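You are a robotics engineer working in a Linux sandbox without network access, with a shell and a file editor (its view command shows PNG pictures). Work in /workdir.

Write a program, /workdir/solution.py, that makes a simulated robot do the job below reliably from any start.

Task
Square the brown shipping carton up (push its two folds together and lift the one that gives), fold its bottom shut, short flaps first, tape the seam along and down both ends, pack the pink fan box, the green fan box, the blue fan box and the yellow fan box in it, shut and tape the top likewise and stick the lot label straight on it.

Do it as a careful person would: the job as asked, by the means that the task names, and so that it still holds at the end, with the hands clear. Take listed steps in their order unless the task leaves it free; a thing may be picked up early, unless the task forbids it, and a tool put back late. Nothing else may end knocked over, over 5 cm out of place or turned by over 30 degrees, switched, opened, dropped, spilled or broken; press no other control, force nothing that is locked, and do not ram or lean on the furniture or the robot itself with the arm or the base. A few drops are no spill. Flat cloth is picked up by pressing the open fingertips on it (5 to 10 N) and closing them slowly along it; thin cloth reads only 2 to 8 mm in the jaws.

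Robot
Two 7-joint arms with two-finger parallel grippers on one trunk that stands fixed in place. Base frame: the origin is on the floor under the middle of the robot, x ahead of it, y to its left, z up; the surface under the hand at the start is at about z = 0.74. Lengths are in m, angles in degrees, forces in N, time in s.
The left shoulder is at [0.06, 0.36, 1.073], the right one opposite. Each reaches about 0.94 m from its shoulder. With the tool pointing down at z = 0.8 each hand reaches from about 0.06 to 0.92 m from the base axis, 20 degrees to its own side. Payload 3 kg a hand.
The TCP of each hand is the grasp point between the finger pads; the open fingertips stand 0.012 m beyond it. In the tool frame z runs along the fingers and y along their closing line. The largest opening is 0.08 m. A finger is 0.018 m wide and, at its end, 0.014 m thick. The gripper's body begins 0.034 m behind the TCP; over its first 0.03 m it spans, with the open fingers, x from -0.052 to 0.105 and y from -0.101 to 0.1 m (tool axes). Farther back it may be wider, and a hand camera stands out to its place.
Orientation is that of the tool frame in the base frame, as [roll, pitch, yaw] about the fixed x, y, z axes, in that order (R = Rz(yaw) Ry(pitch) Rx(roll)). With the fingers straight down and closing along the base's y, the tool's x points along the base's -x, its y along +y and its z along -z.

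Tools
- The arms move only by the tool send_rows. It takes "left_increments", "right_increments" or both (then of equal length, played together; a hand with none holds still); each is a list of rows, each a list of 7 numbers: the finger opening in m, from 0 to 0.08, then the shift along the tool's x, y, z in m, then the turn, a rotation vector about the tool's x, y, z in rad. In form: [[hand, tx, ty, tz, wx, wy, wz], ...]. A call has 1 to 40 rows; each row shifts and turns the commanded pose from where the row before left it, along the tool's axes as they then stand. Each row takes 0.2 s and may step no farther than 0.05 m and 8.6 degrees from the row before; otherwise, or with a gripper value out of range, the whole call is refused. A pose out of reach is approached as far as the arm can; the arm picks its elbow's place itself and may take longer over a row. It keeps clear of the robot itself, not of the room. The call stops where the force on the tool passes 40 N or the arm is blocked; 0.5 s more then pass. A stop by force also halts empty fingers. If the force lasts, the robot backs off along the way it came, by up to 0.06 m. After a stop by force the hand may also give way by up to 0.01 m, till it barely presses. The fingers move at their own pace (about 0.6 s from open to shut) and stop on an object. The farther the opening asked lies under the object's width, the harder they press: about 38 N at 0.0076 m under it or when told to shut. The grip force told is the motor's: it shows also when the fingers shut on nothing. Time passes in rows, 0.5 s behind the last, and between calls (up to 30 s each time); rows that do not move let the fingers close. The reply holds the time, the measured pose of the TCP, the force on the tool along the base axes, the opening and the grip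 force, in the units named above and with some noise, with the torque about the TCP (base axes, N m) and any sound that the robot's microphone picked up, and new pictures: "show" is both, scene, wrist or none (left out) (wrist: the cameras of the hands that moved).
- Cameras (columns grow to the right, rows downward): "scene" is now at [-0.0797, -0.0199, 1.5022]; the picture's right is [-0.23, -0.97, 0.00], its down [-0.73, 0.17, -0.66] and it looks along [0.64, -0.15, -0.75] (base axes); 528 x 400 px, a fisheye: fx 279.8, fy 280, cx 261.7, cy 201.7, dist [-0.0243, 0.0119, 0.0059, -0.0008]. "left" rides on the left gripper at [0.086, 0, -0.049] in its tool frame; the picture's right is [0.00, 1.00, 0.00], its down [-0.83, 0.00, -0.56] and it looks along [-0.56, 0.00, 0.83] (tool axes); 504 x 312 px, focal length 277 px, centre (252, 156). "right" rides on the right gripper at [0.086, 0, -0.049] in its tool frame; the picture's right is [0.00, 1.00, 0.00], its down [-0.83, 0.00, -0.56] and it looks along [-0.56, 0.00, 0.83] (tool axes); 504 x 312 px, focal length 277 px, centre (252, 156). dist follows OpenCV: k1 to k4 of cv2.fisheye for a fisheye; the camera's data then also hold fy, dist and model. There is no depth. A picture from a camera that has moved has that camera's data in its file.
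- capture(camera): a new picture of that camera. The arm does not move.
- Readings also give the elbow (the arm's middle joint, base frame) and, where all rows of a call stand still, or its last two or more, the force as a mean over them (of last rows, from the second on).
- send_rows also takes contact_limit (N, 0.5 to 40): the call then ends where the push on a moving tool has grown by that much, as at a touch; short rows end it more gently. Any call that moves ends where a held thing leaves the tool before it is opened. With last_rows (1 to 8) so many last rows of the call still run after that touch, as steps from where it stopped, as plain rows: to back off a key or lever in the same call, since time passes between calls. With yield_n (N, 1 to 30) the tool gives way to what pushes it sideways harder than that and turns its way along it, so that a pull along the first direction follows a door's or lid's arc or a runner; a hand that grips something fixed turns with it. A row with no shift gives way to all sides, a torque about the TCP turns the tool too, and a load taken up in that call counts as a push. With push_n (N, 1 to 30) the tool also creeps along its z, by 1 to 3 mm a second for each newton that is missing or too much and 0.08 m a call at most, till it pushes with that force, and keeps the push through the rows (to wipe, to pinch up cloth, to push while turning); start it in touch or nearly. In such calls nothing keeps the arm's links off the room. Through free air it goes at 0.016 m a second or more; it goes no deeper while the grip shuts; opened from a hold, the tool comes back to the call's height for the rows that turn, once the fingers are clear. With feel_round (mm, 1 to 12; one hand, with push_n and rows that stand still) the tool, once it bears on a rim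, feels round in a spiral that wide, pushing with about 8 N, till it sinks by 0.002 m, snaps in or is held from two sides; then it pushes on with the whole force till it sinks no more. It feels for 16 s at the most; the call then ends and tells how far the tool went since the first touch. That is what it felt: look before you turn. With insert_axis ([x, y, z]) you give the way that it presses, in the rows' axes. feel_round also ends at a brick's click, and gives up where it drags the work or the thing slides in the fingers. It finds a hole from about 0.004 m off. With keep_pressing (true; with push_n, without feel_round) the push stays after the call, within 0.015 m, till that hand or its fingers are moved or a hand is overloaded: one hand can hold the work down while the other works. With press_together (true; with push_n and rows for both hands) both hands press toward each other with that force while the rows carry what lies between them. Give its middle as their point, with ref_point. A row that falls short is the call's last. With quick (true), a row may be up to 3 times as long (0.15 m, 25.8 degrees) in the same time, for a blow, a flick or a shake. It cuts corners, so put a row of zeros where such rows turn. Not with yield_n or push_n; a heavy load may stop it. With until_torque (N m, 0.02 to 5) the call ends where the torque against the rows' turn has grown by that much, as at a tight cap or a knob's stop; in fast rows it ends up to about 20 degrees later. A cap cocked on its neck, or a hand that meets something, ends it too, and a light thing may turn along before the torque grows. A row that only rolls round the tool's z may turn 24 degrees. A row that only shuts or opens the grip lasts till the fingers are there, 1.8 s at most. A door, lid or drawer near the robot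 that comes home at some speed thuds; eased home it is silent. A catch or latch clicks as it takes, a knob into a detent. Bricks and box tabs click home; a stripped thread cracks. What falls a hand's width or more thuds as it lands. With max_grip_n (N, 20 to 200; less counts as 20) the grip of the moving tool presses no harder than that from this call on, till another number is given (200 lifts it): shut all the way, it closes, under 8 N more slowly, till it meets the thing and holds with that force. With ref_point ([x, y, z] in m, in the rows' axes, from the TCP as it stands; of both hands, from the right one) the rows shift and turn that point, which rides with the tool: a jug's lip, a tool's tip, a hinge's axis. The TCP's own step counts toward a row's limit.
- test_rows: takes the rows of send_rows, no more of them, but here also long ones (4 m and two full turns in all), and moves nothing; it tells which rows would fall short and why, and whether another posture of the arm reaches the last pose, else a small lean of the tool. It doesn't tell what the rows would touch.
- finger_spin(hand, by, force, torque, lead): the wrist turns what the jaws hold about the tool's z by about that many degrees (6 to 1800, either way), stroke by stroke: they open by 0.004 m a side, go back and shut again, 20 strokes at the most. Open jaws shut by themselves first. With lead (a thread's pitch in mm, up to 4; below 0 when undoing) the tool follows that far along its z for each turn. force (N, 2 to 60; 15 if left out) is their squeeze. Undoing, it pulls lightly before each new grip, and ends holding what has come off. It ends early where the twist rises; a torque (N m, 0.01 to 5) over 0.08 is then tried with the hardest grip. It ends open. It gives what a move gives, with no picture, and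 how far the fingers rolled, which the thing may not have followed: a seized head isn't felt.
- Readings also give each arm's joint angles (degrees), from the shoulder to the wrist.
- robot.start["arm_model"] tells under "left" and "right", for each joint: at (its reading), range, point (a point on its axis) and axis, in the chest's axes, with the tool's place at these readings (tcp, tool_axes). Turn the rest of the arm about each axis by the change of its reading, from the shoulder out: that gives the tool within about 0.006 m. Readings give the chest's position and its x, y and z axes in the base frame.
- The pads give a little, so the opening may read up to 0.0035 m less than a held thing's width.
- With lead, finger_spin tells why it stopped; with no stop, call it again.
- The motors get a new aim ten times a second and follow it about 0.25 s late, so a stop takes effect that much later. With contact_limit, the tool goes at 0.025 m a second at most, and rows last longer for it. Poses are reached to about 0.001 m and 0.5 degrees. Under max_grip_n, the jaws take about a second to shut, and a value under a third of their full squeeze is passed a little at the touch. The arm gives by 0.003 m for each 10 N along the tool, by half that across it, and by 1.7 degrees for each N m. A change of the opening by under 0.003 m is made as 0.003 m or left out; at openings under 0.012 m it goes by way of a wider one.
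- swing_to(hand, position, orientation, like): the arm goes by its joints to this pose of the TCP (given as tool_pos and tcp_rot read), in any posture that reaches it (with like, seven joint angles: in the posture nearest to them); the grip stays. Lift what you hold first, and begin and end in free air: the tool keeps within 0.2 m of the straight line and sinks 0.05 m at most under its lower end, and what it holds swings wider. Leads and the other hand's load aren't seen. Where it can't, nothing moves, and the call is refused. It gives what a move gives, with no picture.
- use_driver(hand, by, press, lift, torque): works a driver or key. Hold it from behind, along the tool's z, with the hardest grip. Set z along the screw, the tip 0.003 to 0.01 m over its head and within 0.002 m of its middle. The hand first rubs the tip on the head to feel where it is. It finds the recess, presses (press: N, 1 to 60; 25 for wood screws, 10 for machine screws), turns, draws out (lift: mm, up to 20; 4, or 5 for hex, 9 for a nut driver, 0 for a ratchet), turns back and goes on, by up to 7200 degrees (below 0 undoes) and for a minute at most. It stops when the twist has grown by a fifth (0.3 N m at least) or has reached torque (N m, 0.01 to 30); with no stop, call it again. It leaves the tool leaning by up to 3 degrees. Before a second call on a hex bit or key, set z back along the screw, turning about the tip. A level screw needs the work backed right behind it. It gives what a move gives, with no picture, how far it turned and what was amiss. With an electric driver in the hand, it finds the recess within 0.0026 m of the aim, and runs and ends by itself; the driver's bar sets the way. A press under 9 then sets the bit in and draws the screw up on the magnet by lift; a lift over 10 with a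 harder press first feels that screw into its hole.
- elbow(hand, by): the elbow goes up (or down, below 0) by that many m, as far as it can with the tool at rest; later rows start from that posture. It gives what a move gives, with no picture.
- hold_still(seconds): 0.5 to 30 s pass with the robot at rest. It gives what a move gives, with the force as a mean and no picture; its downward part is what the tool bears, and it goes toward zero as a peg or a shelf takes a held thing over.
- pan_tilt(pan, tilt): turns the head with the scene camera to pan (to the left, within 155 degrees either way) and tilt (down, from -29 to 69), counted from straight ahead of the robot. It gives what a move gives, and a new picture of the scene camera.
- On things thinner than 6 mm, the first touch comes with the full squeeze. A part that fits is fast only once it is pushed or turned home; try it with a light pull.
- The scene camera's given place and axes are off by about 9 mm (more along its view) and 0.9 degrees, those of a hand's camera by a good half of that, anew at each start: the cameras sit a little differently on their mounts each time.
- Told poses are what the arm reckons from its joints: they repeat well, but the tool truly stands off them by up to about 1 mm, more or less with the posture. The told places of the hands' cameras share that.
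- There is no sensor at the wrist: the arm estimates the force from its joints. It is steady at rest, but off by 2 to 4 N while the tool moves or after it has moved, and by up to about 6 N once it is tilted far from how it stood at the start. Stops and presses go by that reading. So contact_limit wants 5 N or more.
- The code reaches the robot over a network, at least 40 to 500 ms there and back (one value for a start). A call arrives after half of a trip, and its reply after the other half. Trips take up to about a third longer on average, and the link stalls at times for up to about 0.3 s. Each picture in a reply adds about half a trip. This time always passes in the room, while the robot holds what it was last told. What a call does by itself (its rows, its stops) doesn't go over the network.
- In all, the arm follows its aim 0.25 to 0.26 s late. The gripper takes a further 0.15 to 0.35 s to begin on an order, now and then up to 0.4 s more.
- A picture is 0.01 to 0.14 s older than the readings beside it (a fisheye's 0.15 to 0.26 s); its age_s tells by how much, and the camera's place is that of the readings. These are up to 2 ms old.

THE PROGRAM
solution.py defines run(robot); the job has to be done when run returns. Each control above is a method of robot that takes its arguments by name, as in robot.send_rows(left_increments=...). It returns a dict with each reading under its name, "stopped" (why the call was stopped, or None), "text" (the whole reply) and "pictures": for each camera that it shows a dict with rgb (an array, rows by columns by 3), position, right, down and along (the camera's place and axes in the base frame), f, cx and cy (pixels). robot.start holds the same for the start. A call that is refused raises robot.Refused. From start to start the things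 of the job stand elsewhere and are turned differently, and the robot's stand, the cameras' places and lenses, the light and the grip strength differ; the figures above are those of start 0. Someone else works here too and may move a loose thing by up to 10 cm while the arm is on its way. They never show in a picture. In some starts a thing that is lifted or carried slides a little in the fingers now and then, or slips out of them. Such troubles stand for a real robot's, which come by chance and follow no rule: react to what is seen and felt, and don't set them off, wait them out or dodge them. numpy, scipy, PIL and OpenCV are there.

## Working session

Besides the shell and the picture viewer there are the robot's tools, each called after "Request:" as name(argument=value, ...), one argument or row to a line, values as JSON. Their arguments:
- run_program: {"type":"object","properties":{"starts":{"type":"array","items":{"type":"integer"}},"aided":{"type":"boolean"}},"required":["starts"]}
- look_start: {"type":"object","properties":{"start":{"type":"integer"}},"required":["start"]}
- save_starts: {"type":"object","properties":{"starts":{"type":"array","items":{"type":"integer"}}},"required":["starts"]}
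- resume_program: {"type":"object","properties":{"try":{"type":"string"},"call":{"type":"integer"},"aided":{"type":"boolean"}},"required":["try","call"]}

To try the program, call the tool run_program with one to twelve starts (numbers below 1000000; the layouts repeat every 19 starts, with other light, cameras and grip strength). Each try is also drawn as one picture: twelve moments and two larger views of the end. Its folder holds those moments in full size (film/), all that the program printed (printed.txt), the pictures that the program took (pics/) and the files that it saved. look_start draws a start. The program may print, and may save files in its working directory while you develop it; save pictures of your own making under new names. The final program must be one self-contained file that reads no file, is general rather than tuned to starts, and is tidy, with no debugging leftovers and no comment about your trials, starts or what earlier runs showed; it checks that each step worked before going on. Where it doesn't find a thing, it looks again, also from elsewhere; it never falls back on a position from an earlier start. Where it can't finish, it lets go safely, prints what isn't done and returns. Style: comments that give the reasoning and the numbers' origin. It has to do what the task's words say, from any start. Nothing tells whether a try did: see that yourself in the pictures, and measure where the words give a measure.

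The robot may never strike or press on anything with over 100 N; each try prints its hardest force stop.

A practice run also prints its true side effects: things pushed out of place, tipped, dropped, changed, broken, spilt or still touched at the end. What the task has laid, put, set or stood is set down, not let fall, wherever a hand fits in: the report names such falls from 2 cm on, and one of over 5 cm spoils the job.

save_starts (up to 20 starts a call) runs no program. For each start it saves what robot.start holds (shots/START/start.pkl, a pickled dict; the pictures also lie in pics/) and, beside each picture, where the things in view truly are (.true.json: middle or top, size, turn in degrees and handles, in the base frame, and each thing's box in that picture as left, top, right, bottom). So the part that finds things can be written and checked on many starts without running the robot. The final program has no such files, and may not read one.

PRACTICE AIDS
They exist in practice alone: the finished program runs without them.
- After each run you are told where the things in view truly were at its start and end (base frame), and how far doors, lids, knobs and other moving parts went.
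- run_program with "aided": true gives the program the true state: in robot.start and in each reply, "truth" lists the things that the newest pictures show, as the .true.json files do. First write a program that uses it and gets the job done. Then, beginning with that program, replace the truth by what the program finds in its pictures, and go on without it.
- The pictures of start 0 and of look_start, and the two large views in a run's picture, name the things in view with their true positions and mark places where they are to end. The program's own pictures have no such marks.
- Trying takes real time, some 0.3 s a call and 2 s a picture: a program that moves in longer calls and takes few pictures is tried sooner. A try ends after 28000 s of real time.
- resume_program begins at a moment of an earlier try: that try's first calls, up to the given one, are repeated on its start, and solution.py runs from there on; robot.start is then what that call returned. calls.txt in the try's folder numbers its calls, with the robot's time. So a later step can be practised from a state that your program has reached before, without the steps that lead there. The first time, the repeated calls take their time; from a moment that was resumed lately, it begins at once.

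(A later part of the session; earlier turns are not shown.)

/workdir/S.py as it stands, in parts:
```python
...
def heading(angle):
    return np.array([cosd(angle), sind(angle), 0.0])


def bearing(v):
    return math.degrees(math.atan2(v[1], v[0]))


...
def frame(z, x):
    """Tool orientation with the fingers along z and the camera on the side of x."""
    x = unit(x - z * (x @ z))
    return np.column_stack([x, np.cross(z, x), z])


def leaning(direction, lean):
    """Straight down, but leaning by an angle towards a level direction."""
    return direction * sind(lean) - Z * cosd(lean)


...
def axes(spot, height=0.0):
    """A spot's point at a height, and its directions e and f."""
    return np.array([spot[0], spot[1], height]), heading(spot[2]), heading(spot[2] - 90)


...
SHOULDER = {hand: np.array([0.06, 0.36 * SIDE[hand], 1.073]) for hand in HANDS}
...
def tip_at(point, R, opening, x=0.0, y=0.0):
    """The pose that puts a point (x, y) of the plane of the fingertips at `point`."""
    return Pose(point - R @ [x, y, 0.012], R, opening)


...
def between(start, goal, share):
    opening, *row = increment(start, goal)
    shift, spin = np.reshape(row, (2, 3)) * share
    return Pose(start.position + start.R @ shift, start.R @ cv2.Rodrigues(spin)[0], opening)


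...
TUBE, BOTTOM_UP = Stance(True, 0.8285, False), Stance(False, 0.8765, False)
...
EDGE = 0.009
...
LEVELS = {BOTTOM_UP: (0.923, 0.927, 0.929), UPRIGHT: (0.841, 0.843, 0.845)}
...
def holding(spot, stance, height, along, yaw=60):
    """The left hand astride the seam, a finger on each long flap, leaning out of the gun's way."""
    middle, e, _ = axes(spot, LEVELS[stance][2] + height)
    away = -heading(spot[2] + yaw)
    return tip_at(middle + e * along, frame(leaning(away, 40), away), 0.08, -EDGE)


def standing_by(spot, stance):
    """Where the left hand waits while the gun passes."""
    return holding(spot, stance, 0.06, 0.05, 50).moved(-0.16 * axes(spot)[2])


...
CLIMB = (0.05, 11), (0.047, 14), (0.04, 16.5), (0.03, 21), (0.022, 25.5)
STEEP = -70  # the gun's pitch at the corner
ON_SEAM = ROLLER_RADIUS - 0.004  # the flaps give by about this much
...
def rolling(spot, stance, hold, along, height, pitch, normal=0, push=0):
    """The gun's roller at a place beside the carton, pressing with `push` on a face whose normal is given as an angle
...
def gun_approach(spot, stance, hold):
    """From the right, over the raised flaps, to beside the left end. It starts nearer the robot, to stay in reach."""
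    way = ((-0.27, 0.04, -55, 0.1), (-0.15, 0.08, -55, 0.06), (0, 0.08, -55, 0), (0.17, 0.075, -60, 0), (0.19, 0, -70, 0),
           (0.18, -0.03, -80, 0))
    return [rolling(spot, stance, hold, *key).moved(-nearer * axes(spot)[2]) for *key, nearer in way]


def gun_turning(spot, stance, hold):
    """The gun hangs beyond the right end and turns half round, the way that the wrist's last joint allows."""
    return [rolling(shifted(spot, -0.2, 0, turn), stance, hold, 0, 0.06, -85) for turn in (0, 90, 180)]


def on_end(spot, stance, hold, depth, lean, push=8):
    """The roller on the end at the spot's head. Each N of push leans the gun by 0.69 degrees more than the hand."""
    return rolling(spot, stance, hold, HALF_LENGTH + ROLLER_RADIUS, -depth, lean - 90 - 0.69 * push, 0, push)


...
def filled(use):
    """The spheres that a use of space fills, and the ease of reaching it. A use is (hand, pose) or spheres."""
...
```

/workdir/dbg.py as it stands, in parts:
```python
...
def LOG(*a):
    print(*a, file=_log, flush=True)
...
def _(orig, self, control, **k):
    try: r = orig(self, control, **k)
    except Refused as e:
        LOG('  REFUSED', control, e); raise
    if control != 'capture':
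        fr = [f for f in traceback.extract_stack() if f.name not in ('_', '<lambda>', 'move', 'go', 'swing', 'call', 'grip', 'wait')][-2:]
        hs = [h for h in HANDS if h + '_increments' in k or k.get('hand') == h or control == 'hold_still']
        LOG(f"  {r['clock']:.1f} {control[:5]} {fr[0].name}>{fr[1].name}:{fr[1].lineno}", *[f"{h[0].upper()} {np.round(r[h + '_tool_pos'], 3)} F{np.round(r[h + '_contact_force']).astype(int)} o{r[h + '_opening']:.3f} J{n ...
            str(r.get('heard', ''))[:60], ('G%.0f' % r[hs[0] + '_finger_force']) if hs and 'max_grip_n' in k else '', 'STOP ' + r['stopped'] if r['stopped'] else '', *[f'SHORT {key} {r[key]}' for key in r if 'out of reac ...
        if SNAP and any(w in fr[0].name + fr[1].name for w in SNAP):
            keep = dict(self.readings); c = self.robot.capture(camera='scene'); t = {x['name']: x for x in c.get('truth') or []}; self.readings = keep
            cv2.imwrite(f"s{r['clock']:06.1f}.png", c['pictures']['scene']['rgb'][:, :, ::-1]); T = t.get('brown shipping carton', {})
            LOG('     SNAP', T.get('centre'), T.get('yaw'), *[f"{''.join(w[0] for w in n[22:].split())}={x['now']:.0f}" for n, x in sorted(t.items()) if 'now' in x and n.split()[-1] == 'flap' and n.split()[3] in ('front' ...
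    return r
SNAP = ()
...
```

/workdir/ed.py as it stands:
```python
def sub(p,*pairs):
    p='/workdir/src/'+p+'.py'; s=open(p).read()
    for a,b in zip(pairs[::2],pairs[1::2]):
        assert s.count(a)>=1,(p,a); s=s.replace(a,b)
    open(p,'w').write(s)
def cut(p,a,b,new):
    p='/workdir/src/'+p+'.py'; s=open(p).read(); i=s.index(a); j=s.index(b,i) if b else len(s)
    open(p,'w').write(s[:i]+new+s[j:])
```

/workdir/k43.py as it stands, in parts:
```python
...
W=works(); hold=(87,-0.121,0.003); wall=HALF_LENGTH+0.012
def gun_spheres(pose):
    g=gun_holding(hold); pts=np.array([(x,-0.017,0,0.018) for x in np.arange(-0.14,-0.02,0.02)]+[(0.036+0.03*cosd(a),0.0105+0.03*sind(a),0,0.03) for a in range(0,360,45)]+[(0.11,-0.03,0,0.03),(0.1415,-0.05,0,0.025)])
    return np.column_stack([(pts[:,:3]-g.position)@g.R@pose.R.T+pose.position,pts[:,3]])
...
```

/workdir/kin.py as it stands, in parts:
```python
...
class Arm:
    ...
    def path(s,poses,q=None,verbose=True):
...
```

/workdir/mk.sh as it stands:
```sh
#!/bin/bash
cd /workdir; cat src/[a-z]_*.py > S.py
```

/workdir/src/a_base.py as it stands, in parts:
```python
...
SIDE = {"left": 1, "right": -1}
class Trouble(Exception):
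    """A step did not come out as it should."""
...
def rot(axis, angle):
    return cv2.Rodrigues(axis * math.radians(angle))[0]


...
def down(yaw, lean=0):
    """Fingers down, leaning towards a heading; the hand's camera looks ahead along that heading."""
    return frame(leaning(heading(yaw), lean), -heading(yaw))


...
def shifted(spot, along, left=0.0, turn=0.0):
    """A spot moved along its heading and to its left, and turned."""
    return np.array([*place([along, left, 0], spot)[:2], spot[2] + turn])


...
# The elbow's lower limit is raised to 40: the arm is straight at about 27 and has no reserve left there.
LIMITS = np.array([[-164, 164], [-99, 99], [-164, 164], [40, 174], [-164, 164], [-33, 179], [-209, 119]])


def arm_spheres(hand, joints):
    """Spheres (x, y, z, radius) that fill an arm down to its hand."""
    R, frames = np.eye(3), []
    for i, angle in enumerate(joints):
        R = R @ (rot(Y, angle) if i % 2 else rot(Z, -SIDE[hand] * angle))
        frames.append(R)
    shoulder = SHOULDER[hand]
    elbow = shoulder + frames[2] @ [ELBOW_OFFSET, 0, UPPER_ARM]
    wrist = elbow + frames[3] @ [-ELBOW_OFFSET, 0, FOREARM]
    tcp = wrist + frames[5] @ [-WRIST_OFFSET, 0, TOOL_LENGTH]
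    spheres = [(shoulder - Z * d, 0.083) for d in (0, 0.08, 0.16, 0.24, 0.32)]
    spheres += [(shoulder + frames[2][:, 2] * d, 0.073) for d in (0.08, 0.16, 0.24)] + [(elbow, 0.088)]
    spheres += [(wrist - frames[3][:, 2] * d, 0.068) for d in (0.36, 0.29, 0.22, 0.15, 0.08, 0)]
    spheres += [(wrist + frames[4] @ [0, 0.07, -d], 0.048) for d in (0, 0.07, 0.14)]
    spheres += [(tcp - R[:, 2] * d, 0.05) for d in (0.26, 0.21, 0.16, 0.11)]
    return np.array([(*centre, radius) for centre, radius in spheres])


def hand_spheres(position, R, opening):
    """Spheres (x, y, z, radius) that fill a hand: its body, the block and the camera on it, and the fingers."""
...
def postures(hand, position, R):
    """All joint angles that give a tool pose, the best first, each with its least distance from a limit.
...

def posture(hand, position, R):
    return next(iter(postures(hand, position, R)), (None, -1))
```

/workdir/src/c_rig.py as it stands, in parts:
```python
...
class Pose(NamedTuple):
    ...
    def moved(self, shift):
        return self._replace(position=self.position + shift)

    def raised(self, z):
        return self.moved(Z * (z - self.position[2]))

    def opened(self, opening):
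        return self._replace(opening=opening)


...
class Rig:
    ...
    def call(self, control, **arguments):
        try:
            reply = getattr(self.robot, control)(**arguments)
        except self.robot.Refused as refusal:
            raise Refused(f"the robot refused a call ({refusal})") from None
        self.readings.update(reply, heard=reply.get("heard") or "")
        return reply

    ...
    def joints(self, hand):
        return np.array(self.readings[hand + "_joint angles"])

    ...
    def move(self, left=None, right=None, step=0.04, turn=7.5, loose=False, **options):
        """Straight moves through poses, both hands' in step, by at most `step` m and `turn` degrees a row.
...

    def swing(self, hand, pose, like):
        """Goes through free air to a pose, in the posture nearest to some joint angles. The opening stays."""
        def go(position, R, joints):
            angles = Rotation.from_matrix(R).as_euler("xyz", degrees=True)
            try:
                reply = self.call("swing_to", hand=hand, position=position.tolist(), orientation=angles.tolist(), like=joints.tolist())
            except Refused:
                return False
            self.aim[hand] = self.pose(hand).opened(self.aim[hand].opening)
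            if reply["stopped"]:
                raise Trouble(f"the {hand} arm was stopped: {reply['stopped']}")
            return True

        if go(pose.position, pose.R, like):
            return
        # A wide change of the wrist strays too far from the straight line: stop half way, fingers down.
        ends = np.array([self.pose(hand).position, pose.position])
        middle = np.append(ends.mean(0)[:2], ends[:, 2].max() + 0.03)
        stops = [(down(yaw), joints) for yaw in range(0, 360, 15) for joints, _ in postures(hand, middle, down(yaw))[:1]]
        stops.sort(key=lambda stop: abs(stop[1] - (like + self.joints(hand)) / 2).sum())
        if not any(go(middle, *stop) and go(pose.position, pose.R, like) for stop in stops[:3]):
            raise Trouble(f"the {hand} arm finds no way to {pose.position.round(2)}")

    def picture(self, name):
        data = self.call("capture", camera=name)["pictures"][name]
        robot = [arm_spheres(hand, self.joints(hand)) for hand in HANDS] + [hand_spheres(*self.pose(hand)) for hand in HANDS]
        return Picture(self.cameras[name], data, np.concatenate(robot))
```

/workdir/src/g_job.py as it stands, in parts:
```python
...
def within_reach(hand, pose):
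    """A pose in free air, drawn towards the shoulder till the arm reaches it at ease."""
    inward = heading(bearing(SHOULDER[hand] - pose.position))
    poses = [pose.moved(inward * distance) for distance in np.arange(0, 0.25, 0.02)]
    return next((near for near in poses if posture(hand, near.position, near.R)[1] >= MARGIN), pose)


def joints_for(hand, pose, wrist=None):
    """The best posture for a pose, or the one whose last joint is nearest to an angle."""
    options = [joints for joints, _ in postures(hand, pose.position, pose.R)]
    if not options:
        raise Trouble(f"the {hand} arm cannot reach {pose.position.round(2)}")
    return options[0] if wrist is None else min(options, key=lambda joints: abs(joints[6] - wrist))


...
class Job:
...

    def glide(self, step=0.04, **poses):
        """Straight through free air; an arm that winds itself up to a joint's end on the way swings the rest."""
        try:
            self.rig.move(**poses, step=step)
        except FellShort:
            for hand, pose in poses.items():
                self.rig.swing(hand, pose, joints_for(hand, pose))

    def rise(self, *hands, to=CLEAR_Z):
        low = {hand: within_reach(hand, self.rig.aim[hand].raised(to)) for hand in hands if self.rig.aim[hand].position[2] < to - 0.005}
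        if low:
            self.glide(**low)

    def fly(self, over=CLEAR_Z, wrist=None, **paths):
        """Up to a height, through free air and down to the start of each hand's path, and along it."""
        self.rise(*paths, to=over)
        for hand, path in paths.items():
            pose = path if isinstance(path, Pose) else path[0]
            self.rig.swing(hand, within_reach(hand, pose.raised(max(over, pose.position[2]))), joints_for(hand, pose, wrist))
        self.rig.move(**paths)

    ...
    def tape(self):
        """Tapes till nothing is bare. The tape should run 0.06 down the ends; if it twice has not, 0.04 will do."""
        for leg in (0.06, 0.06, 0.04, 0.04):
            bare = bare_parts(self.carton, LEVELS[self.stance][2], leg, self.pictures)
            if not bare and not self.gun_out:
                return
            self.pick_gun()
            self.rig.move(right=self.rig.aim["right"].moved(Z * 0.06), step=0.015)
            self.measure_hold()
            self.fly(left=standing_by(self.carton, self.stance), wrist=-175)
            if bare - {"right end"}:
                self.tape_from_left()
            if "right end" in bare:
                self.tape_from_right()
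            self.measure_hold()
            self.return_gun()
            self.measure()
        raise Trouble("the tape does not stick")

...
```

```bash
cd /workdir; cat ed.py; cat k35.py | head -30; python - <<'E'
from ed import *
cut('src/c_rig.py','    def swing(self, hand, pose, like):','    def picture(self, name):','''    def swing(self, hand, pose, like):
        """Goes through free air to a pose, in the posture most like some joint angles, and tells if it got there.

        Where the way to that posture is barred the robot takes any other one, so the elbow's place is checked.
        """
        def go(position, R, joints):
            angles = Rotation.from_matrix(R).as_euler("xyz", degrees=True)
            try:
                reply = self.call("swing_to", hand=hand, position=position.tolist(), orientation=angles.tolist(), like=joints.tolist())
            except Refused:
                return False
            self.aim[hand] = self.pose(hand).opened(self.aim[hand].opening)
            if reply["stopped"]:
                raise Trouble(f"the {hand} arm was stopped: {reply['stopped']}")
            return np.linalg.norm(reply[hand + "_elbow"] - arm_spheres(hand, joints)[ELBOW, :3]) < 0.12

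        like = min((joints for joints, _ in postures(hand, pose.position, pose.R)), key=partial(unlike, like), default=like)
        if go(pose.position, pose.R, like):
            return True
        # A wide change of the wrist strays too far from the straight line: stop half way, fingers down.
        ends = np.array([self.pose(hand).position, pose.position])
        middle = np.append(ends.mean(0)[:2], ends[:, 2].max() + 0.03)
        stops = [(down(yaw), joints) for yaw in range(0, 360, 15) for joints, _ in postures(hand, middle, down(yaw))[:1]]
        stops.sort(key=lambda stop: unlike(stop[1], (like + self.joints(hand)) / 2))
        return any(go(middle, *stop) and go(pose.position, pose.R, like) for stop in stops[:3])

''')
sub('src/a_base.py','def arm_spheres(hand, joints):\n    """Spheres (x, y, z, radius) that fill an arm down to its hand."""','ELBOW = 8  # its place among an arm\'s spheres\n\n\ndef arm_spheres(hand, joints):\n    """Spheres (x, y, z, radius) that fill an arm down to its hand."""',
'[-209, 119]])\n\n\n','[-209, 119]])\n',
'def posture(hand, position, R):','''def unlike(joints, other):
    """How much two postures differ. The first and third joints count together: with the upper arm upright they are one."""
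    change = joints - other
    return abs(change[0] + change[2]) + abs(change[4:]).sum()


def posture(hand, position, R):''')
cut('src/g_job.py','    def glide(self','    def rise(','''    def swing(self, **goals):
        """Swings each hand to its (pose, posture). One that finds no way tries again when the other has moved."""
        barred = [hand for hand, goal in goals.items() if not self.rig.swing(hand, *goal)]
        for hand in barred:
            if not self.rig.swing(hand, *goals[hand]):
                raise Trouble(f"the {hand} arm finds no way to {goals[hand][0].position.round(2)}")

    def glide(self, step=0.04, **poses):
        """Straight through free air; an arm that winds itself up to a joint's end on the way swings the rest."""
        try:
            self.rig.move(**poses, step=step)
        except FellShort:
            self.swing(**{hand: (pose, joints_for(hand, pose)) for hand, pose in poses.items()})

''')
sub('src/g_job.py','''        for hand, path in paths.items():
            pose = path if isinstance(path, Pose) else path[0]
            self.rig.swing(hand, within_reach(hand, pose.raised(max(over, pose.position[2]))), joints_for(hand, pose, wrist))
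''','''        starts = {hand: path if isinstance(path, Pose) else path[0] for hand, path in paths.items()}
        self.swing(**{hand: (within_reach(hand, pose.raised(max(over, pose.position[2]))), joints_for(hand, pose, wrist))
                      for hand, pose in starts.items()})
''','self.fly(left=standing_by(self.carton, self.stance), wrist=-175)','self.fly(left=standing_by(self.carton, self.stance))')
sub('dbg.py',"        if SNAP and any(","""        if control == 'swing_to':
            h = k['hand']; d = np.linalg.norm(r[h + '_elbow'] - arm_spheres(h, k['like'])[ELBOW, :3]); u = unlike(self.joints(h), np.array(k['like']))
            if d > 0.04 or u > 30: LOG('     ODD elbow', round(d, 2), 'unlike', round(u), 'like', np.round(k['like']).astype(int))
        if SNAP and any(""", "'_', '<lambda>', 'move', 'go', 'swing',", "'_', '<lambda>', '<genexpr>', 'move', 'go', 'swing',")
E
./mk.sh; cat > k48.py <<'E'
from k43 import *
def fk(hand,q):
    R=np.eye(3);F=[]
    for i,a in enumerate(q): R=R@(rot(Y,a) if i%2 else rot(Z,-SIDE[hand]*a)); F.append(R)
    S=arm_spheres(hand,q); tcp=S[-1,:3]+R[:,2]*0.11
    return tcp,R,np.concatenate([S,hand_spheres(tcp,R,0.08)])
def gp(A,B): return (np.linalg.norm(A[:,None,:3]-B[None,:,:3],axis=2)-A[:,3:4]-B[None,:,3]).min()
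def R_(pr): return np.concatenate([filled(('right',pr))[0],gun_spheres(pr)])
if __name__=='__main__':
  for w in sorted({tuple(w.round(3)) for w in W.values()},key=lambda w:w[2]):
    w=np.array(w)
    for st in LEVELS:
        sb=standing_by(w,st); q0=joints_for('left',sb); out=[]
        app=gun_approach(w,st,hold)
        out.append(min(gp(fk('left',q0)[2],R_(p)) for p in app+gun_turning(w,st,hold)))
        for al,pr in ((-0.075,app[-1]),(0.06,rolling(shifted(w,0,0,180),st,hold,0.18,0,-80))):
            q1=joints_for('left',holding(w,st,0.075,al,50),-175); B=R_(pr)
            out.append(min(gp(fk('left',q0+(q1-q0)*s)[2],B) for s in np.linspace(0,1,11)))
            out.append(min(fk('left',q0+(q1-q0)*s)[0][2] for s in np.linspace(0,1,11))-LEVELS[st][2])
        print(w,'B' if st==BOTTOM_UP else 'T',q0.round(),np.round(out,3))
E
python k48.py
```

```text
def sub(p,*pairs):
    p='/workdir/src/'+p+'.py'; s=open(p).read()
    for a,b in zip(pairs[::2],pairs[1::2]):
        assert s.count(a)>=1,(p,a); s=s.replace(a,b)
    open(p,'w').write(s)
def cut(p,a,b,new):
    p='/workdir/src/'+p+'.py'; s=open(p).read(); i=s.index(a); j=s.index(b,i) if b else len(s)
    open(p,'w').write(s[:i]+new+s[j:])
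from k21 import *
import os
def works():
    if os.path.exists('works.pkl'): return pickle.load(open('works.pkl','rb'))
    W={}
    for s in range(19):
        tb,c,g,l,lf,B=layout(s); W[s]=plan_work(tb,l,feeder_blocks(l)+leaflet_blocks(lf)+gun_blocks(g))
    pickle.dump(W,open('works.pkl','wb')); return W
def pair(pl,pr):
    A,B=filled(('left',pl))[0],filled(('right',pr))[0]
    return (np.linalg.norm(A[:,None,:3]-B[None,:,:3],axis=2)-A[:,3:4]-B[None,:,3]).min()
if __name__=='__main__':
  W=works(); print({s:tuple(w.round(2).tolist()) for s,w in W.items()})
  for a,b in ((0,0),(0.03,0.03),(0.04,0.04),(0.05,0),(0,0.05)):
    out=[]
    for s,w in W.items():
        e=heading(w[2]); g=[]
        P=lambda side,st,*k,**kw:on_long_flap(side,w,st,*k,**kw).moved(e*(a if side>0 else -b))
        g.append(min(pair(P(1,BOTTOM_UP,0,off=0.02).moved(Z*z),P(-1,BOTTOM_UP,0,off=0.02).moved(Z*z)) for z in (0,0.1)))
        g.append(min(pair(P(1,BOTTOM_UP,an),P(-1,BOTTOM_UP,an)) for an in (0,20,40,60)))
        g.append(min(pair(P(1,UPRIGHT,0,off=0.02).moved(Z*z),P(-1,UPRIGHT,90,0.05)) for z in (0,0.05,0.1)))
        g.append(min(pair(P(1,UPRIGHT,an),P(-1,UPRIGHT,90,0.05)) for an in (0,20,40,60)))
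        out.append(g)
    out=np.array(out); print(a,b,'min',out.min(0).round(3),'median',np.median(out,0).round(3),'s4',out[4].round(3),'s3',out[3].round(3))
[ 0.5 -0.2 70. ] B [ -31.    9.   76.  140.  -74.   -3. -123.] [ 0.057 -0.002  0.075  0.103  0.075]
[ 0.5 -0.2 70. ] T [ 85.  14. -22. 128. 132.   2.  54.] [ 0.083 -0.005  0.075  0.113  0.074]
[ 0.565 -0.2   70.   ] B [ -16.   13.   59.  137.  -48.   -3. -153.] [0.083 0.008 0.075 0.108 0.075]
[ 0.565 -0.2   70.   ] T [ 61.  17.  -2. 123. 116.   2.  63.] [0.083 0.    0.075 0.105 0.074]
[ 0.516 -0.2   70.   ] B [ -26.   10.   70.  139.  -69.   -3. -129.] [0.068 0.    0.075 0.105 0.075]
[ 0.516 -0.2   70.   ] T [ 67.  15.  -6. 125. 134.   0.  48.] [ 0.083 -0.004  0.075  0.109  0.075]
[ 0.522 -0.2   70.   ] B [ -24.   11.   68.  139.  -67.   -3. -132.] [0.074 0.001 0.075 0.106 0.075]
[ 0.522 -0.2   70.   ] T [ 64.  15.  -3. 125. 133.  -0.  48.] [ 0.083 -0.003  0.075  0.107  0.075]
[ 0.496 -0.2   75.   ] B [ -11.    3.   59.  140.  -73.   -3. -114.] [ 0.041 -0.009  0.075  0.102  0.075]
[ 0.496 -0.2   75.   ] T [  29.   15.   21.  127. -133.    1.  -54.] [ 0.017 -0.026  0.075  0.092  0.075]
[ 0.478 -0.2   75.   ] B [ 134.   -1.  -85.  141.  -74.   -3. -111.] [ 0.037 -0.011  0.075  0.113  0.075]
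[ 0.478 -0.2   75.   ] T [  34.   13.   19.  129. -134.    2.  -51.] [ 0.016 -0.026  0.075  0.092  0.075]
[ 0.535 -0.16  75.   ] B [ -40.    8.   81.  141.  -76.   -3. -120.] [ 0.052 -0.004  0.075  0.1    0.075]
[ 0.535 -0.16  75.   ] T [ 87.  14. -28. 129. 134.   2.  54.] [ 0.083 -0.005  0.075  0.114  0.074]
[ 0.514 -0.2   80.   ] B [  48.    3.    1.  137.  -70.   -0. -111.] [ 0.037 -0.007  0.075  0.11   0.075]
[ 0.514 -0.2   80.   ] T [  50.   15.    1.  125. -126.    1.  -54.] [ 0.017 -0.023  0.075  0.092  0.075]
[ 0.482 -0.18  80.   ] B [  53.   -2.   -3.  142.  -78.    0. -102.] [ 0.024 -0.016  0.075  0.107  0.075]
[ 0.482 -0.18  80.   ] T [  51.   11.    2.  131. -130.    3.  -48.] [ 0.015 -0.024  0.075  0.094  0.074]
[ 0.594 -0.16  80.   ] B [   3.    8.   38.  136.  -59.   -3. -132.] [0.074 0.003 0.075 0.112 0.075]
[ 0.594 -0.16  80.   ] T [ 66.  19. -10. 120. 133.  -3.  54.] [ 0.083 -0.001  0.075  0.104  0.075]
[ 0.572 -0.18  80.   ] B [  19.    6.   24.  136.  -61.   -3. -126.] [0.062 0.002 0.075 0.113 0.075]
[ 0.572 -0.18  80.   ] T [  37.   19.    8.  120. -132.   -2.  -54.] [ 0.017 -0.021  0.075  0.089  0.075]
[ 0.472 -0.18  80.   ] B [  21.   -3.   31.  143.  -76.   -1. -102.] [ 0.024 -0.017  0.075  0.103  0.075]
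[ 0.472 -0.18  80.   ] T [  53.   10.    1.  132. -129.    4.  -48.] [ 0.015 -0.025  0.075  0.095  0.074]
[ 0.581 -0.18  80.   ] B [  18.    7.   25.  135.  -59.   -3. -129.] [0.068 0.003 0.075 0.113 0.075]
[ 0.581 -0.18  80.   ] T [  35.   20.    9.  119. -130.   -3.  -57.] [ 0.018 -0.02   0.075  0.089  0.075]
[ 0.468 -0.2   80.   ] B [   0.   -1.   53.  140.  -75.    2. -102.] [ 0.024 -0.02   0.075  0.101  0.075]
[ 0.468 -0.2   80.   ] T [  53.   12.    2.  131. -122.    4.  -54.] [ 0.017 -0.026  0.075  0.096  0.074]
[ 0.498 -0.18  85.   ] B [ 89.  -0. -37. 139. -76.   5. -99.] [ 0.021 -0.022  0.075  0.105  0.075]
[ 0.498 -0.18  85.   ] T [  55.   12.   -2.  131. -116.    5.  -57.] [ 0.018 -0.026  0.075  0.098  0.074]
[ 0.543 -0.2   85.   ] B [  44.    6.    6.  133.  -69.    4. -108.] [ 0.032 -0.009  0.075  0.11   0.075]
[ 0.543 -0.2   85.   ] T [  49.   17.    1.  124. -111.    3.  -66.] [ 0.021 -0.025  0.075  0.097  0.075]
[ 0.6  -0.16 90.  ] B [  42.    7.    2.  132.  -66.    3. -111.] [ 0.037 -0.007  0.075  0.11   0.075]
[ 0.6  -0.16 90.  ] T [  42.   19.    3.  122. -108.    3.  -69.] [ 0.02  -0.026  0.075  0.098  0.075]
[ 0.434 -0.2   90.   ] B [ 20.  -2.  44. 139. -71.  15. -90.] [ 0.014 -0.023  0.022  0.114  0.043]
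[ 0.434 -0.2   90.   ] T [ 66.  10.  -2. 135. -98.  15. -63.] [ 0.022 -0.037  0.058  0.109  0.063]Traceback (most recent call last):
  File "<stdin>", line 2, in <module>
  File "/workdir/ed.py", line 7, in cut
    p='/workdir/src/'+p+'.py'; s=open(p).read(); i=s.index(a); j=s.index(b,i) if b else len(s)
                                 ~~~~^^^
FileNotFoundError: [Errno 2] No such file or directory: '/workdir/src/src/c_rig.py.py'
```

```bash
cd /workdir; python - <<'E'
from ed import *
cut('c_rig','    def swing(self, hand, pose, like):','    def picture(self, name):','''    def swing(self, hand, pose, like):
        """Goes through free air to a pose, in the posture most like some joint angles, and tells if it got there.

        Where the way to that posture is barred the robot takes any other one, so the elbow's place is checked.
        """
        def go(position, R, joints):
            angles = Rotation.from_matrix(R).as_euler("xyz", degrees=True)
            try:
                reply = self.call("swing_to", hand=hand, position=position.tolist(), orientation=angles.tolist(), like=joints.tolist())
            except Refused:
                return False
            self.aim[hand] = self.pose(hand).opened(self.aim[hand].opening)
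            if reply["stopped"]:
                raise Trouble(f"the {hand} arm was stopped: {reply['stopped']}")
            return np.linalg.norm(reply[hand + "_elbow"] - arm_spheres(hand, joints)[ELBOW, :3]) < 0.12

        like = min((joints for joints, _ in postures(hand, pose.position, pose.R)), key=partial(unlike, like), default=like)
        if go(pose.position, pose.R, like):
            return True
        # A wide change of the wrist strays too far from the straight line: stop half way, fingers down.
        ends = np.array([self.pose(hand).position, pose.position])
        middle = np.append(ends.mean(0)[:2], ends[:, 2].max() + 0.03)
        stops = [(down(yaw), joints) for yaw in range(0, 360, 15) for joints, _ in postures(hand, middle, down(yaw))[:1]]
        stops.sort(key=lambda stop: unlike(stop[1], (like + self.joints(hand)) / 2))
        return any(go(middle, *stop) and go(pose.position, pose.R, like) for stop in stops[:3])

''')
sub('a_base','def arm_spheres(hand, joints):\n    """Spheres (x, y, z, radius) that fill an arm down to its hand."""','ELBOW = 8  # its place among an arm\'s spheres\n\n\ndef arm_spheres(hand, joints):\n    """Spheres (x, y, z, radius) that fill an arm down to its hand."""',
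'[-209, 119]])\n\n\n','[-209, 119]])\n',
'def posture(hand, position, R):','''def unlike(joints, other):
    """How much two postures differ. The first and third joints count together: with the upper arm upright they are one."""
    change = joints - other
    return abs(change[0] + change[2]) + abs(change[4:]).sum()


def posture(hand, position, R):''')
cut('g_job','    def glide(self','    def rise(','''    def swing(self, **goals):
        """Swings each hand to its (pose, posture). One that finds no way tries again when the other has moved."""
        barred = [hand for hand, goal in goals.items() if not self.rig.swing(hand, *goal)]
        for hand in barred:
            if not self.rig.swing(hand, *goals[hand]):
                raise Trouble(f"the {hand} arm finds no way to {goals[hand][0].position.round(2)}")

    def glide(self, step=0.04, **poses):
        """Straight through free air; an arm that winds itself up to a joint's end on the way swings the rest."""
        try:
            self.rig.move(**poses, step=step)
        except FellShort:
            self.swing(**{hand: (pose, joints_for(hand, pose)) for hand, pose in poses.items()})

''')
sub('g_job','''        for hand, path in paths.items():
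            pose = path if isinstance(path, Pose) else path[0]
            self.rig.swing(hand, within_reach(hand, pose.raised(max(over, pose.position[2]))), joints_for(hand, pose, wrist))
''','''        starts = {hand: path if isinstance(path, Pose) else path[0] for hand, path in paths.items()}
        self.swing(**{hand: (within_reach(hand, pose.raised(max(over, pose.position[2]))), joints_for(hand, pose, wrist))
                      for hand, pose in starts.items()})
''','self.fly(left=standing_by(self.carton, self.stance), wrist=-175)','self.fly(left=standing_by(self.carton, self.stance))')
s=open('dbg.py').read()
s=s.replace("        if SNAP and any(","""        if control == 'swing_to':
            h = k['hand']; d = np.linalg.norm(r[h + '_elbow'] - arm_spheres(h, k['like'])[ELBOW, :3]); u = unlike(self.joints(h), np.array(k['like']))
            if d > 0.04 or u > 30: LOG('     ODD elbow', round(d, 2), 'unlike', round(u), 'like', np.round(k['like']).astype(int))
        if SNAP and any(""").replace("'_', '<lambda>', 'move', 'go', 'swing',", "'_', '<lambda>', '<genexpr>', 'move', 'go', 'swing',")
open('dbg.py','w').write(s)
E
./mk.sh; cat > k49.py <<'E'
from k48 import *
hold=(85,-0.127,0.002)
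import k43; k43.hold=hold
WS=[np.array(w) for w in ((0.5,-0.2,70),(0.565,-0.2,70),(0.535,-0.16,75),(0.468,-0.2,80),(0.594,-0.16,80),(0.498,-0.18,85),(0.6,-0.16,90),(0.434,-0.2,90))]
C=[]
for w in WS:
  for st in LEVELS:
    app=gun_approach(w,st,hold); t=shifted(w,0,0,180)
    seam=[rolling(w,st,hold,a,ON_SEAM,p,90,5.8) for a,p in np.linspace((0.085,STEEP),(-0.114,-55),4)]
    passing=np.concatenate([R_(p) for p in [between(a,b,s) for a,b in zip(app,app[1:]) for s in (0,.5)]+gun_turning(w,st,hold)+seam+[rolling(t,st,hold,0.085,0.1,STEEP)]])
    C.append((w,st,passing,[(joints_for('left',holding(w,st,0.075,al,50),-175),R_(p),R_(p2)) for al,p,p2 in ((-0.075,app[-1],seam[0]),(0.06,rolling(t,st,hold,0.18,0,-80),rolling(t,st,hold,0.085,ON_SEAM,STEEP,90,5.8)))]))
def sb(w,st,a,n,h,lean,dy=0):
    m,e,f=axes(w,LEVELS[st][2]+h); p=m+e*a-f*n; away=heading(bearing(p-SHOULDER['left'])+dy)
    return tip_at(p,frame(leaning(away,lean),away),0.08,-EDGE)
def ev(*k,verbose=False):
    out=[]
    for w,st,passing,his in C:
        p=sb(w,st,*k); q0,m=posture('left',p.position,p.R)
        if q0 is None: return None
        r=[gp(fk('left',q0)[2],passing)]
        for q1,B,B2 in his:
            A=np.concatenate([fk('left',q0+(q1-q0)*s)[2] for s in np.linspace(0,1,7)])
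            r+= [gp(A,B),gp(A,B2)]
        r+=[q0[1]/1000,m/1000]; out.append(r)
        if verbose: print(w,st==BOTTOM_UP,q0.round(),[h[0].round() for h in his],np.round(r,3))
    return np.array(out)
if __name__=='__main__':
  for k in itertools.product((0.05,0,-0.04),(0.16,0.2),(0.075,),(40,)):
    o=ev(*k); print(k,None if o is None else o.min(0).round(3))
  ev(0,0.18,0.075,40,verbose=True)
E
python k49.py
```

```text
(0.05, 0.16, 0.075, 40) [-0.    -0.042 -0.041  0.09   0.011 -0.006  0.03 ]
(0.05, 0.2, 0.075, 40) [ 0.03  -0.039 -0.039  0.087  0.015 -0.01   0.027]
(0, 0.16, 0.075, 40) [-0.011 -0.033 -0.028  0.085  0.006  0.004  0.03 ]
(0, 0.2, 0.075, 40) [ 0.051 -0.014 -0.023  0.079  0.007 -0.005  0.03 ]
(-0.04, 0.16, 0.075, 40) [-0.023 -0.036 -0.018  0.07  -0.002  0.005  0.029]
(-0.04, 0.2, 0.075, 40) [ 0.023 -0.021 -0.013  0.047  0.002  0.004  0.027]
[ 0.5 -0.2 70. ] True [ -27.    4.   80.  142.  -47.   -3. -141.] [array([  42.,   27.,   15.,  106.,  -14.,    8., -174.]), array([  -0.,   24.,   46.,  121.,  -30.,    5., -174.])] [ 0.077  0.009 -0.019  0.082  0.02   0.004  0.03 ]
[ 0.5 -0.2 70. ] False [  37.   15.   16.  124. -132.   -3.  -57.] [array([  48.,   35.,    8.,  106.,  -13.,   -1., -174.]), array([  18.,   29.,   25.,  121.,  -29.,   -6., -174.])] [ 0.037 -0.013 -0.007  0.083  0.008  0.015  0.03 ]
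[ 0.565 -0.2   70.   ] True [  31.    5.   21.  138.  -25.   -3. -159.] [array([  29.,   36.,   26.,   95.,  -23.,   14., -174.]), array([  -5.,   35.,   50.,  109.,  -39.,   12., -174.])] [ 0.076  0.014 -0.007  0.117  0.022  0.005  0.03 ]
[ 0.565 -0.2   70.   ] False [  33.   19.   14.  121. -115.   -3.  -75.] [array([  36.,   42.,   18.,   95.,  -22.,    5., -174.]), array([   8.,   39.,   34.,  109.,  -38.,    2., -174.])] [ 0.044 -0.005 -0.007  0.093  0.011  0.019  0.03 ]
[ 0.535 -0.16  75.   ] True [ -41.    5.   90.  142.  -55.   -2. -135.] [array([  40.,   26.,   12.,  108.,  -13.,    7., -174.]), array([  -5.,   22.,   46.,  123.,  -28.,    4., -174.])] [ 0.077  0.006 -0.018  0.08   0.019  0.005  0.031]
[ 0.535 -0.16  75.   ] False [ 85.  15. -20. 125. 133.  -2.  57.] [array([  45.,   34.,    6.,  108.,  -12.,   -2., -174.]), array([  15.,   28.,   24.,  123.,  -27.,   -7., -174.])] [ 0.077  0.    -0.022  0.105  0.02   0.015  0.031]
[ 0.468 -0.2   80.   ] True [  -1.    4.   61.  141.  -44.   -3. -144.] [array([  77.,   27.,  -20.,  108.,    7.,    8., -174.]), array([  46.,   12.,    3.,  129.,   -7.,   -1., -174.])] [ 0.066  0.007 -0.02   0.1    0.023  0.004  0.03 ]
[ 0.468 -0.2   80.   ] False [ 91.  16. -16. 123. 127.  -3.  63.] [array([  73.,   35.,  -15.,  108.,    8.,   -1., -174.]), array([  51.,   22.,   -2.,  129.,   -6.,  -11., -174.])] [ 0.075  0.001 -0.017  0.098  0.02   0.016  0.03 ]
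[ 0.594 -0.16  80.   ] True [  33.    5.   17.  138.  -22.   -3. -162.] [array([  40.,   32.,    9.,   96.,  -11.,   12., -174.]), array([   4.,   25.,   35.,  114.,  -25.,    6., -174.])] [ 0.078  0.012 -0.007  0.109  0.025  0.005  0.03 ]
[ 0.594 -0.16  80.   ] False [ 78.  20. -15. 121. 113.  -3.  78.] [array([  44.,   40.,    5.,   97.,  -10.,    3., -174.]), array([  17.,   32.,   20.,  115.,  -24.,   -4., -174.])] [ 0.078  0.004 -0.007  0.098  0.016  0.02   0.03 ]
[ 0.498 -0.18  85.   ] True [  10.    4.   47.  140.  -40.   -3. -147.] [array([  79.,   28.,  -25.,  106.,   10.,    9., -174.]), array([  55.,   12.,   -8.,  129.,   -3.,   -1., -174.])] [ 0.066  0.009 -0.02   0.105  0.024  0.004  0.03 ]
[ 0.498 -0.18  85.   ] False [ 87.  17. -15. 122. 124.  -3.  66.] [array([  74.,   36.,  -19.,  107.,   11.,   -0., -174.]), array([  54.,   22.,   -7.,  129.,   -3.,  -11., -174.])] [ 0.073  0.002 -0.015  0.097  0.02   0.017  0.03 ]
[ 0.6  -0.16 90.  ] True [  53.    9.    2.  133.   -4.   -2. -177.] [array([  62.,   36.,  -16.,   92.,    7.,   14., -174.]), array([  37.,   20.,    3.,  117.,   -7.,    4., -174.])] [ 0.077  0.014 -0.013  0.105  0.026  0.009  0.031]
[ 0.6  -0.16 90.  ] False [  38.   22.    8.  118. -100.   -4.  -90.] [array([  60.,   43.,  -14.,   93.,    8.,    6., -174.]), array([  40.,   29.,   -1.,  117.,   -6.,   -6., -174.])] [ 0.006 -0.024 -0.007  0.086  0.011  0.022  0.029]
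[ 0.434 -0.2   90.   ] True [  33.    4.   33.  139.  -33.   -3. -153.] [array([ 106.,   35.,  -49.,  107.,   28.,   13., -174.]), array([ 115.,   16.,  -59.,  134.,   15.,    0., -174.])] [ 0.051  0.013 -0.023  0.087  0.033  0.004  0.03 ]
[ 0.434 -0.2   90.   ] False [ 96.  18. -16. 122. 118.  -3.  72.] [array([  97.,   41.,  -37.,  108.,   29.,    3., -174.]), array([  88.,   22.,  -31.,  134.,   16.,  -11., -174.])] [ 0.06   0.004 -0.013  0.087  0.02   0.018  0.03 ]
```

```bash
cd /workdir; cat > k50.py <<'E'
from k49 import *
for k in itertools.product((0.02,-0.02,-0.05),(0.18,0.22),(0.06,),(15,28),(0,-15)):
    o=ev(*k); print(k,None if o is None else o.min(0).round(3)[[0,1,3,5,6]],o[:,5].max())
print([round(gp(fk('left',his[0][0])[2],his[0][1]),3) for w,st,p,his in C])
E
python k50.py
```

```text
(0.02, 0.18, 0.06, 15, 0) [ 0.027 -0.001  0.087 -0.     0.029] 0.018881681884116437
(0.02, 0.18, 0.06, 15, -15) [-0.001 -0.02   0.1    0.018  0.029] 0.026366841050152016
(0.02, 0.18, 0.06, 28, 0) [ 0.057  0.     0.095 -0.003  0.029] 0.01789984450292228
(0.02, 0.18, 0.06, 28, -15) [ 0.037  0.     0.08  -0.016  0.027] 0.023897947008674283
(0.02, 0.22, 0.06, 15, 0) [ 0.051  0.     0.069 -0.005  0.029] 0.01584380710791213
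(0.02, 0.22, 0.06, 15, -15) [ 0.018 -0.007  0.079 -0.017  0.017] 0.023556227513013454
(0.02, 0.22, 0.06, 28, 0) [ 0.076 -0.002  0.08  -0.007  0.025] 0.015133470163105804
(0.02, 0.22, 0.06, 28, -15) [ 0.047  0.     0.078 -0.017  0.02 ] 0.021210458299032932
(-0.02, 0.18, 0.06, 15, 0) [ 0.018 -0.002  0.058  0.005  0.032] 0.023430688430017315
(-0.02, 0.18, 0.06, 15, -15) [-0.027 -0.036  0.07   0.02   0.029] 0.030819641126073497
(-0.02, 0.18, 0.06, 28, 0) [0.047 0.    0.065 0.002 0.032] 0.022018259537663332
(-0.02, 0.18, 0.06, 28, -15) [ 0.006 -0.015  0.081  0.018  0.032] 0.02805984927678236
(-0.02, 0.22, 0.06, 15, 0) [ 0.035  0.     0.035 -0.     0.029] 0.020466095287985875
(-0.02, 0.22, 0.06, 15, -15) [-0.004 -0.012  0.052  0.018  0.029] 0.027887893434784823
(-0.02, 0.22, 0.06, 28, 0) [ 0.046  0.     0.046 -0.003  0.03 ] 0.01933787067470507
(-0.02, 0.22, 0.06, 28, -15) [ 0.019  0.     0.065 -0.014  0.023] 0.025647824405274904
(-0.05, 0.18, 0.06, 15, 0) [0.01  0.    0.04  0.008 0.032] 0.027041093886501725
(-0.05, 0.18, 0.06, 15, -15) [-0.038 -0.031  0.049  0.019  0.029] 0.03271016246743838
(-0.05, 0.18, 0.06, 28, 0) [0.033 0.    0.045 0.005 0.032] 0.025260369127147065
(-0.05, 0.18, 0.06, 28, -15) [-0.014 -0.028  0.059  0.02   0.032] 0.0314463122943117
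(-0.05, 0.22, 0.06, 15, 0) [0.012 0.    0.012 0.004 0.032] 0.024092493130972684
(-0.05, 0.22, 0.06, 15, -15) [-0.009 -0.015  0.027  0.02   0.029] 0.03148801076690561
(-0.05, 0.22, 0.06, 28, 0) [0.021 0.    0.021 0.001 0.032] 0.022614544583879598
(-0.05, 0.22, 0.06, 28, -15) [ 0.004 -0.007  0.04   0.018  0.032] 0.02867591377541231
[np.float64(0.009), np.float64(0.001), np.float64(0.014), np.float64(0.006), np.float64(0.008), np.float64(0.0), np.float64(0.008), np.float64(0.001), np.float64(0.012), np.float64(0.004), np.float64(0.009), np.float64(0.002), np.float64(0.014), np.float64(0.006), np.float64(0.013), np.float64(0.004)]
```

```bash
cd /workdir; cat > k51.py <<'E'
from k49 import *
def who(A,B):
    D=np.linalg.norm(A[:,None,:3]-B[None,:,:3],axis=2)-A[:,3:4]-B[None,:,3]; i,j=np.unravel_index(D.argmin(),D.shape); return round(float(D.min()),3),int(i),int(j),len(B)
for w,st,p,his in C[:2]+C[-2:]:
    f=axes(w)[2]; A=fk('left',his[0][0])[2]
    print(w,st==BOTTOM_UP,who(A,his[0][1]))
    for k,far in (((0.18,-0.03,-80),0.04),((0.18,0,-70),0),((0.18,-0.03,-70),0),((0.17,-0.04,-75),0.02),((0.19,0.075,-60),0)):
        P=rolling(w,st,hold,*k).moved(f*far); print('   ',k,far,who(A,R_(P)),round(posture('right',P.position,P.R)[1]))
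    for yaw in (50,60):
      for h in (0.075,0,-0.014):
        q=joints_for('left',holding(w,st,h,-0.075,yaw),-175); print('   hold',yaw,h,who(fk('left',q)[2],his[0][1]),who(fk('left',q)[2],R_(on_end(w,st,hold,*CLIMB[0]))),who(fk('left',q)[2],R_(on_end(w,st,hold,*CLIMB[-1]))),who(fk('left',q)[2],R_(on_end(w,st,hold,0.048,25))),who(fk('left',q)[2],his[0][2]))
E
python k51.py
```

```text
[ 0.5 -0.2 70. ] True (0.009, 16, 31, 76)
    (0.18, -0.03, -80) 0.04 (0.041, 16, 31, 76) 56
    (0.18, 0, -70) 0 (0.013, 18, 31, 76) 60
    (0.18, -0.03, -70) 0 (0.008, 18, 31, 76) 57
    (0.17, -0.04, -75) 0.02 (0.021, 16, 31, 76) 64
    (0.19, 0.075, -60) 0 (0.027, 18, 31, 76) 59
   hold 50 0.075 (0.009, 16, 31, 76) (0.004, 16, 31, 76) (-0.024, 18, 31, 76) (-0.038, 19, 31, 76) (-0.007, 18, 31, 76)
   hold 50 0 (0.041, 17, 31, 76) (0.033, 15, 71, 76) (0.018, 18, 31, 76) (-0.002, 18, 31, 76) (0.014, 23, 72, 76)
   hold 50 -0.014 (0.047, 17, 31, 76) (0.028, 15, 71, 76) (0.021, 15, 71, 76) (0.009, 18, 31, 76) (0.013, 23, 74, 76)
   hold 60 0.075 (0.044, 16, 31, 76) (0.027, 15, 31, 76) (-0.007, 19, 31, 76) (-0.016, 19, 31, 76) (0.0, 23, 71, 76)
   hold 60 0 (0.076, 17, 31, 76) (0.055, 23, 72, 76) (0.029, 23, 72, 76) (0.014, 18, 31, 76) (0.013, 37, 72, 76)
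   hold 60 -0.014 (0.08, 17, 31, 76) (0.054, 23, 72, 76) (0.033, 23, 72, 76) (0.023, 18, 31, 76) (0.015, 23, 74, 76)
[ 0.5 -0.2 70. ] False (0.001, 16, 31, 76)
    (0.18, -0.03, -80) 0.04 (0.034, 16, 31, 76) 66
    (0.18, 0, -70) 0 (0.013, 18, 31, 76) 51
    (0.18, -0.03, -70) 0 (0.004, 16, 31, 76) 49
    (0.17, -0.04, -75) 0.02 (0.012, 16, 31, 76) 55
    (0.19, 0.075, -60) 0 (0.027, 18, 31, 76) 48
   hold 50 0.075 (0.001, 16, 31, 76) (-0.006, 16, 31, 76) (-0.024, 18, 31, 76) (-0.038, 19, 31, 76) (-0.007, 18, 31, 76)
   hold 50 0 (0.026, 17, 31, 76) (0.027, 17, 31, 76) (0.018, 18, 31, 76) (-0.002, 18, 31, 76) (0.014, 23, 72, 76)
   hold 50 -0.014 (0.032, 17, 31, 76) (0.028, 15, 71, 76) (0.021, 15, 71, 76) (0.009, 18, 31, 76) (0.013, 23, 74, 76)
   hold 60 0.075 (0.037, 16, 31, 76) (0.022, 16, 31, 76) (-0.007, 19, 31, 76) (-0.016, 19, 31, 76) (0.0, 23, 71, 76)
   hold 60 0 (0.062, 17, 31, 76) (0.053, 17, 31, 76) (0.029, 23, 72, 76) (0.014, 18, 31, 76) (0.013, 37, 72, 76)
   hold 60 -0.014 (0.067, 17, 31, 76) (0.054, 23, 72, 76) (0.033, 23, 72, 76) (0.023, 18, 31, 76) (0.015, 23, 74, 76)
[ 0.434 -0.2   90.   ] True (0.013, 16, 31, 76)
    (0.18, -0.03, -80) 0.04 (0.045, 16, 31, 76) 61
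    (0.18, 0, -70) 0 (0.013, 18, 31, 76) 49
    (0.18, -0.03, -70) 0 (0.008, 18, 31, 76) 45
    (0.17, -0.04, -75) 0.02 (0.024, 15, 31, 76) 51
    (0.19, 0.075, -60) 0 (0.027, 18, 31, 76) 51
   hold 50 0.075 (0.013, 16, 31, 76) (0.009, 16, 31, 76) (-0.024, 18, 31, 76) (-0.038, 19, 31, 76) (-0.007, 18, 31, 76)
   hold 50 0 (0.05, 17, 31, 76) (0.033, 15, 71, 76) (0.018, 18, 31, 76) (-0.002, 18, 31, 76) (0.014, 23, 72, 76)
   hold 50 -0.014 (0.053, 15, 72, 76) (0.028, 15, 71, 76) (0.021, 15, 71, 76) (0.009, 18, 31, 76) (0.013, 23, 74, 76)
   hold 60 0.075 (0.057, 16, 31, 76) (0.027, 15, 31, 76) (-0.007, 19, 31, 76) (-0.016, 19, 31, 76) (0.0, 23, 71, 76)
   hold 60 0 (0.091, 15, 71, 76) (0.055, 23, 72, 76) (0.029, 23, 72, 76) (0.014, 18, 31, 76) (0.013, 37, 72, 76)
   hold 60 -0.014 (0.089, 15, 72, 76) (0.054, 23, 72, 76) (0.033, 23, 72, 76) (0.023, 18, 31, 76) (0.015, 23, 74, 76)
[ 0.434 -0.2   90.   ] False (0.004, 16, 31, 76)
    (0.18, -0.03, -80) 0.04 (0.037, 16, 31, 76) 52
    (0.18, 0, -70) 0 (0.013, 18, 31, 76) 39
    (0.18, -0.03, -70) 0 (0.008, 18, 31, 76) 36
    (0.17, -0.04, -75) 0.02 (0.016, 16, 31, 76) 42
    (0.19, 0.075, -60) 0 (0.027, 18, 31, 76) 40
   hold 50 0.075 (0.004, 16, 31, 76) (-0.001, 16, 31, 76) (-0.024, 18, 31, 76) (-0.038, 19, 31, 76) (-0.007, 18, 31, 76)
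   hold 50 0 (0.033, 17, 31, 76) (0.033, 15, 71, 76) (0.018, 18, 31, 76) (-0.002, 18, 31, 76) (0.014, 23, 72, 76)
   hold 50 -0.014 (0.04, 17, 31, 76) (0.028, 15, 71, 76) (0.021, 15, 71, 76) (0.009, 18, 31, 76) (0.013, 23, 74, 76)
   hold 60 0.075 (0.05, 16, 31, 76) (0.027, 15, 31, 76) (-0.007, 19, 31, 76) (-0.016, 19, 31, 76) (0.0, 23, 71, 76)
   hold 60 0 (0.09, 17, 31, 76) (0.055, 23, 72, 76) (0.029, 23, 72, 76) (0.014, 18, 31, 76) (0.013, 37, 72, 76)
   hold 60 -0.014 (0.089, 15, 72, 76) (0.054, 23, 72, 76) (0.033, 23, 72, 76) (0.023, 18, 31, 76) (0.015, 23, 74, 76)
```

```bash
cd /workdir; grep -n "drag_points\|dragging\|press_trials\|plan_press" src/*.py k30.py; cat k30.py
```

```text
src/e_poses.py:22:def dragging(hand, point):
src/f_plan.py:171:def drag_points(start, goal, share, offset=(0, 0)):
src/f_plan.py:178:def press_trials(start, goal, top, offset, table):
src/f_plan.py:180:        for hand, point in drag_points(start, goal, share, offset).items():
src/f_plan.py:182:            yield filled((hand, dragging(hand, point + Z * top)))[1]
src/f_plan.py:185:def plan_press(start, goal, table):
src/f_plan.py:188:        for point in drag_points(start, goal, 0, offset).values():
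src/f_plan.py:190:        yield from press_trials(start, goal, TABLE, offset, table)
src/f_plan.py:204:                yield min(depth_on(table, point) for point in drag_points(a, b, share).values()) / 0.03
src/f_plan.py:208:    return best_of([[start, goal]] + [[start, via, goal] for via in turning], tried, "dragging the carton")
src/f_plan.py:227:            yield from press_trials(carton, spot, LEVELS[UPRIGHT][2], (0, 0), table)
src/g_job.py:299:            return {hand: [dragging(hand, drag_points(self.carton, goal, share, offset)[hand] + Z * z) for share in shares] for hand in HANDS}
src/g_job.py:321:            self.drag(way[1], 0.7455, plan_press(*way[:2], self.table))
k30.py:10:    def drag(s,goal,top,o=(0,0)): s.out.append(f"drag{s.carton.round(2)}{(goal-s.carton).round(2)} o{np.round(o,3)} e{min(press_trials(s.carton,goal,top,o,s.table)):.1f}"); s.carton=goal
from k21 import *
class Fake(Job):
    def __init__(s,n):
        s.table,s.carton,s.gun,s.label,s.leaflet,s.boxes=layout(n); s.stance=None; s.flaps=OPEN; s.skew=0; s.out=[]
    def locate_boxes(s): pass
    def pick_box(s,c,choose): s.c=c; g=choose(s.boxes[c]); s.g=g; return g
    def set_box_down(s,spot,grip): s.out.append(f'{s.c[0]}{grip[2] or ""}>{spot[0]:.2f},{spot[1]:.2f}'); s.boxes[s.c]=spot
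    def slide_box(s,c):
        p,sh=plan_slide(s.boxes[c],s.table,s.blocks_around(c)); s.boxes[c]=s.boxes[c]+sh; s.out.append(f'slide {c[0]} {sh[:2].round(2)}')
    def drag(s,goal,top,o=(0,0)): s.out.append(f"drag{s.carton.round(2)}{(goal-s.carton).round(2)} o{np.round(o,3)} e{min(press_trials(s.carton,goal,top,o,s.table)):.1f}"); s.carton=goal
    def lay_in(s,c,*a): s.out.append('['+c[0]+']')
    def packed(s): return BOX_COLOURS
    def measure(s): pass
for n in (map(int,sys.argv[1:]) if sys.argv[1:] else range(19)):
    j=Fake(n); t=time.time()
    try:
        j.make_room(); j.stance=UPRIGHT; j.carton=j.work
        for c in BOX_COLOURS: j.pack(c)
    except Trouble as e: j.out.append('TROUBLE '+str(e))
    print(n,*j.out,round(time.time()-t))
```

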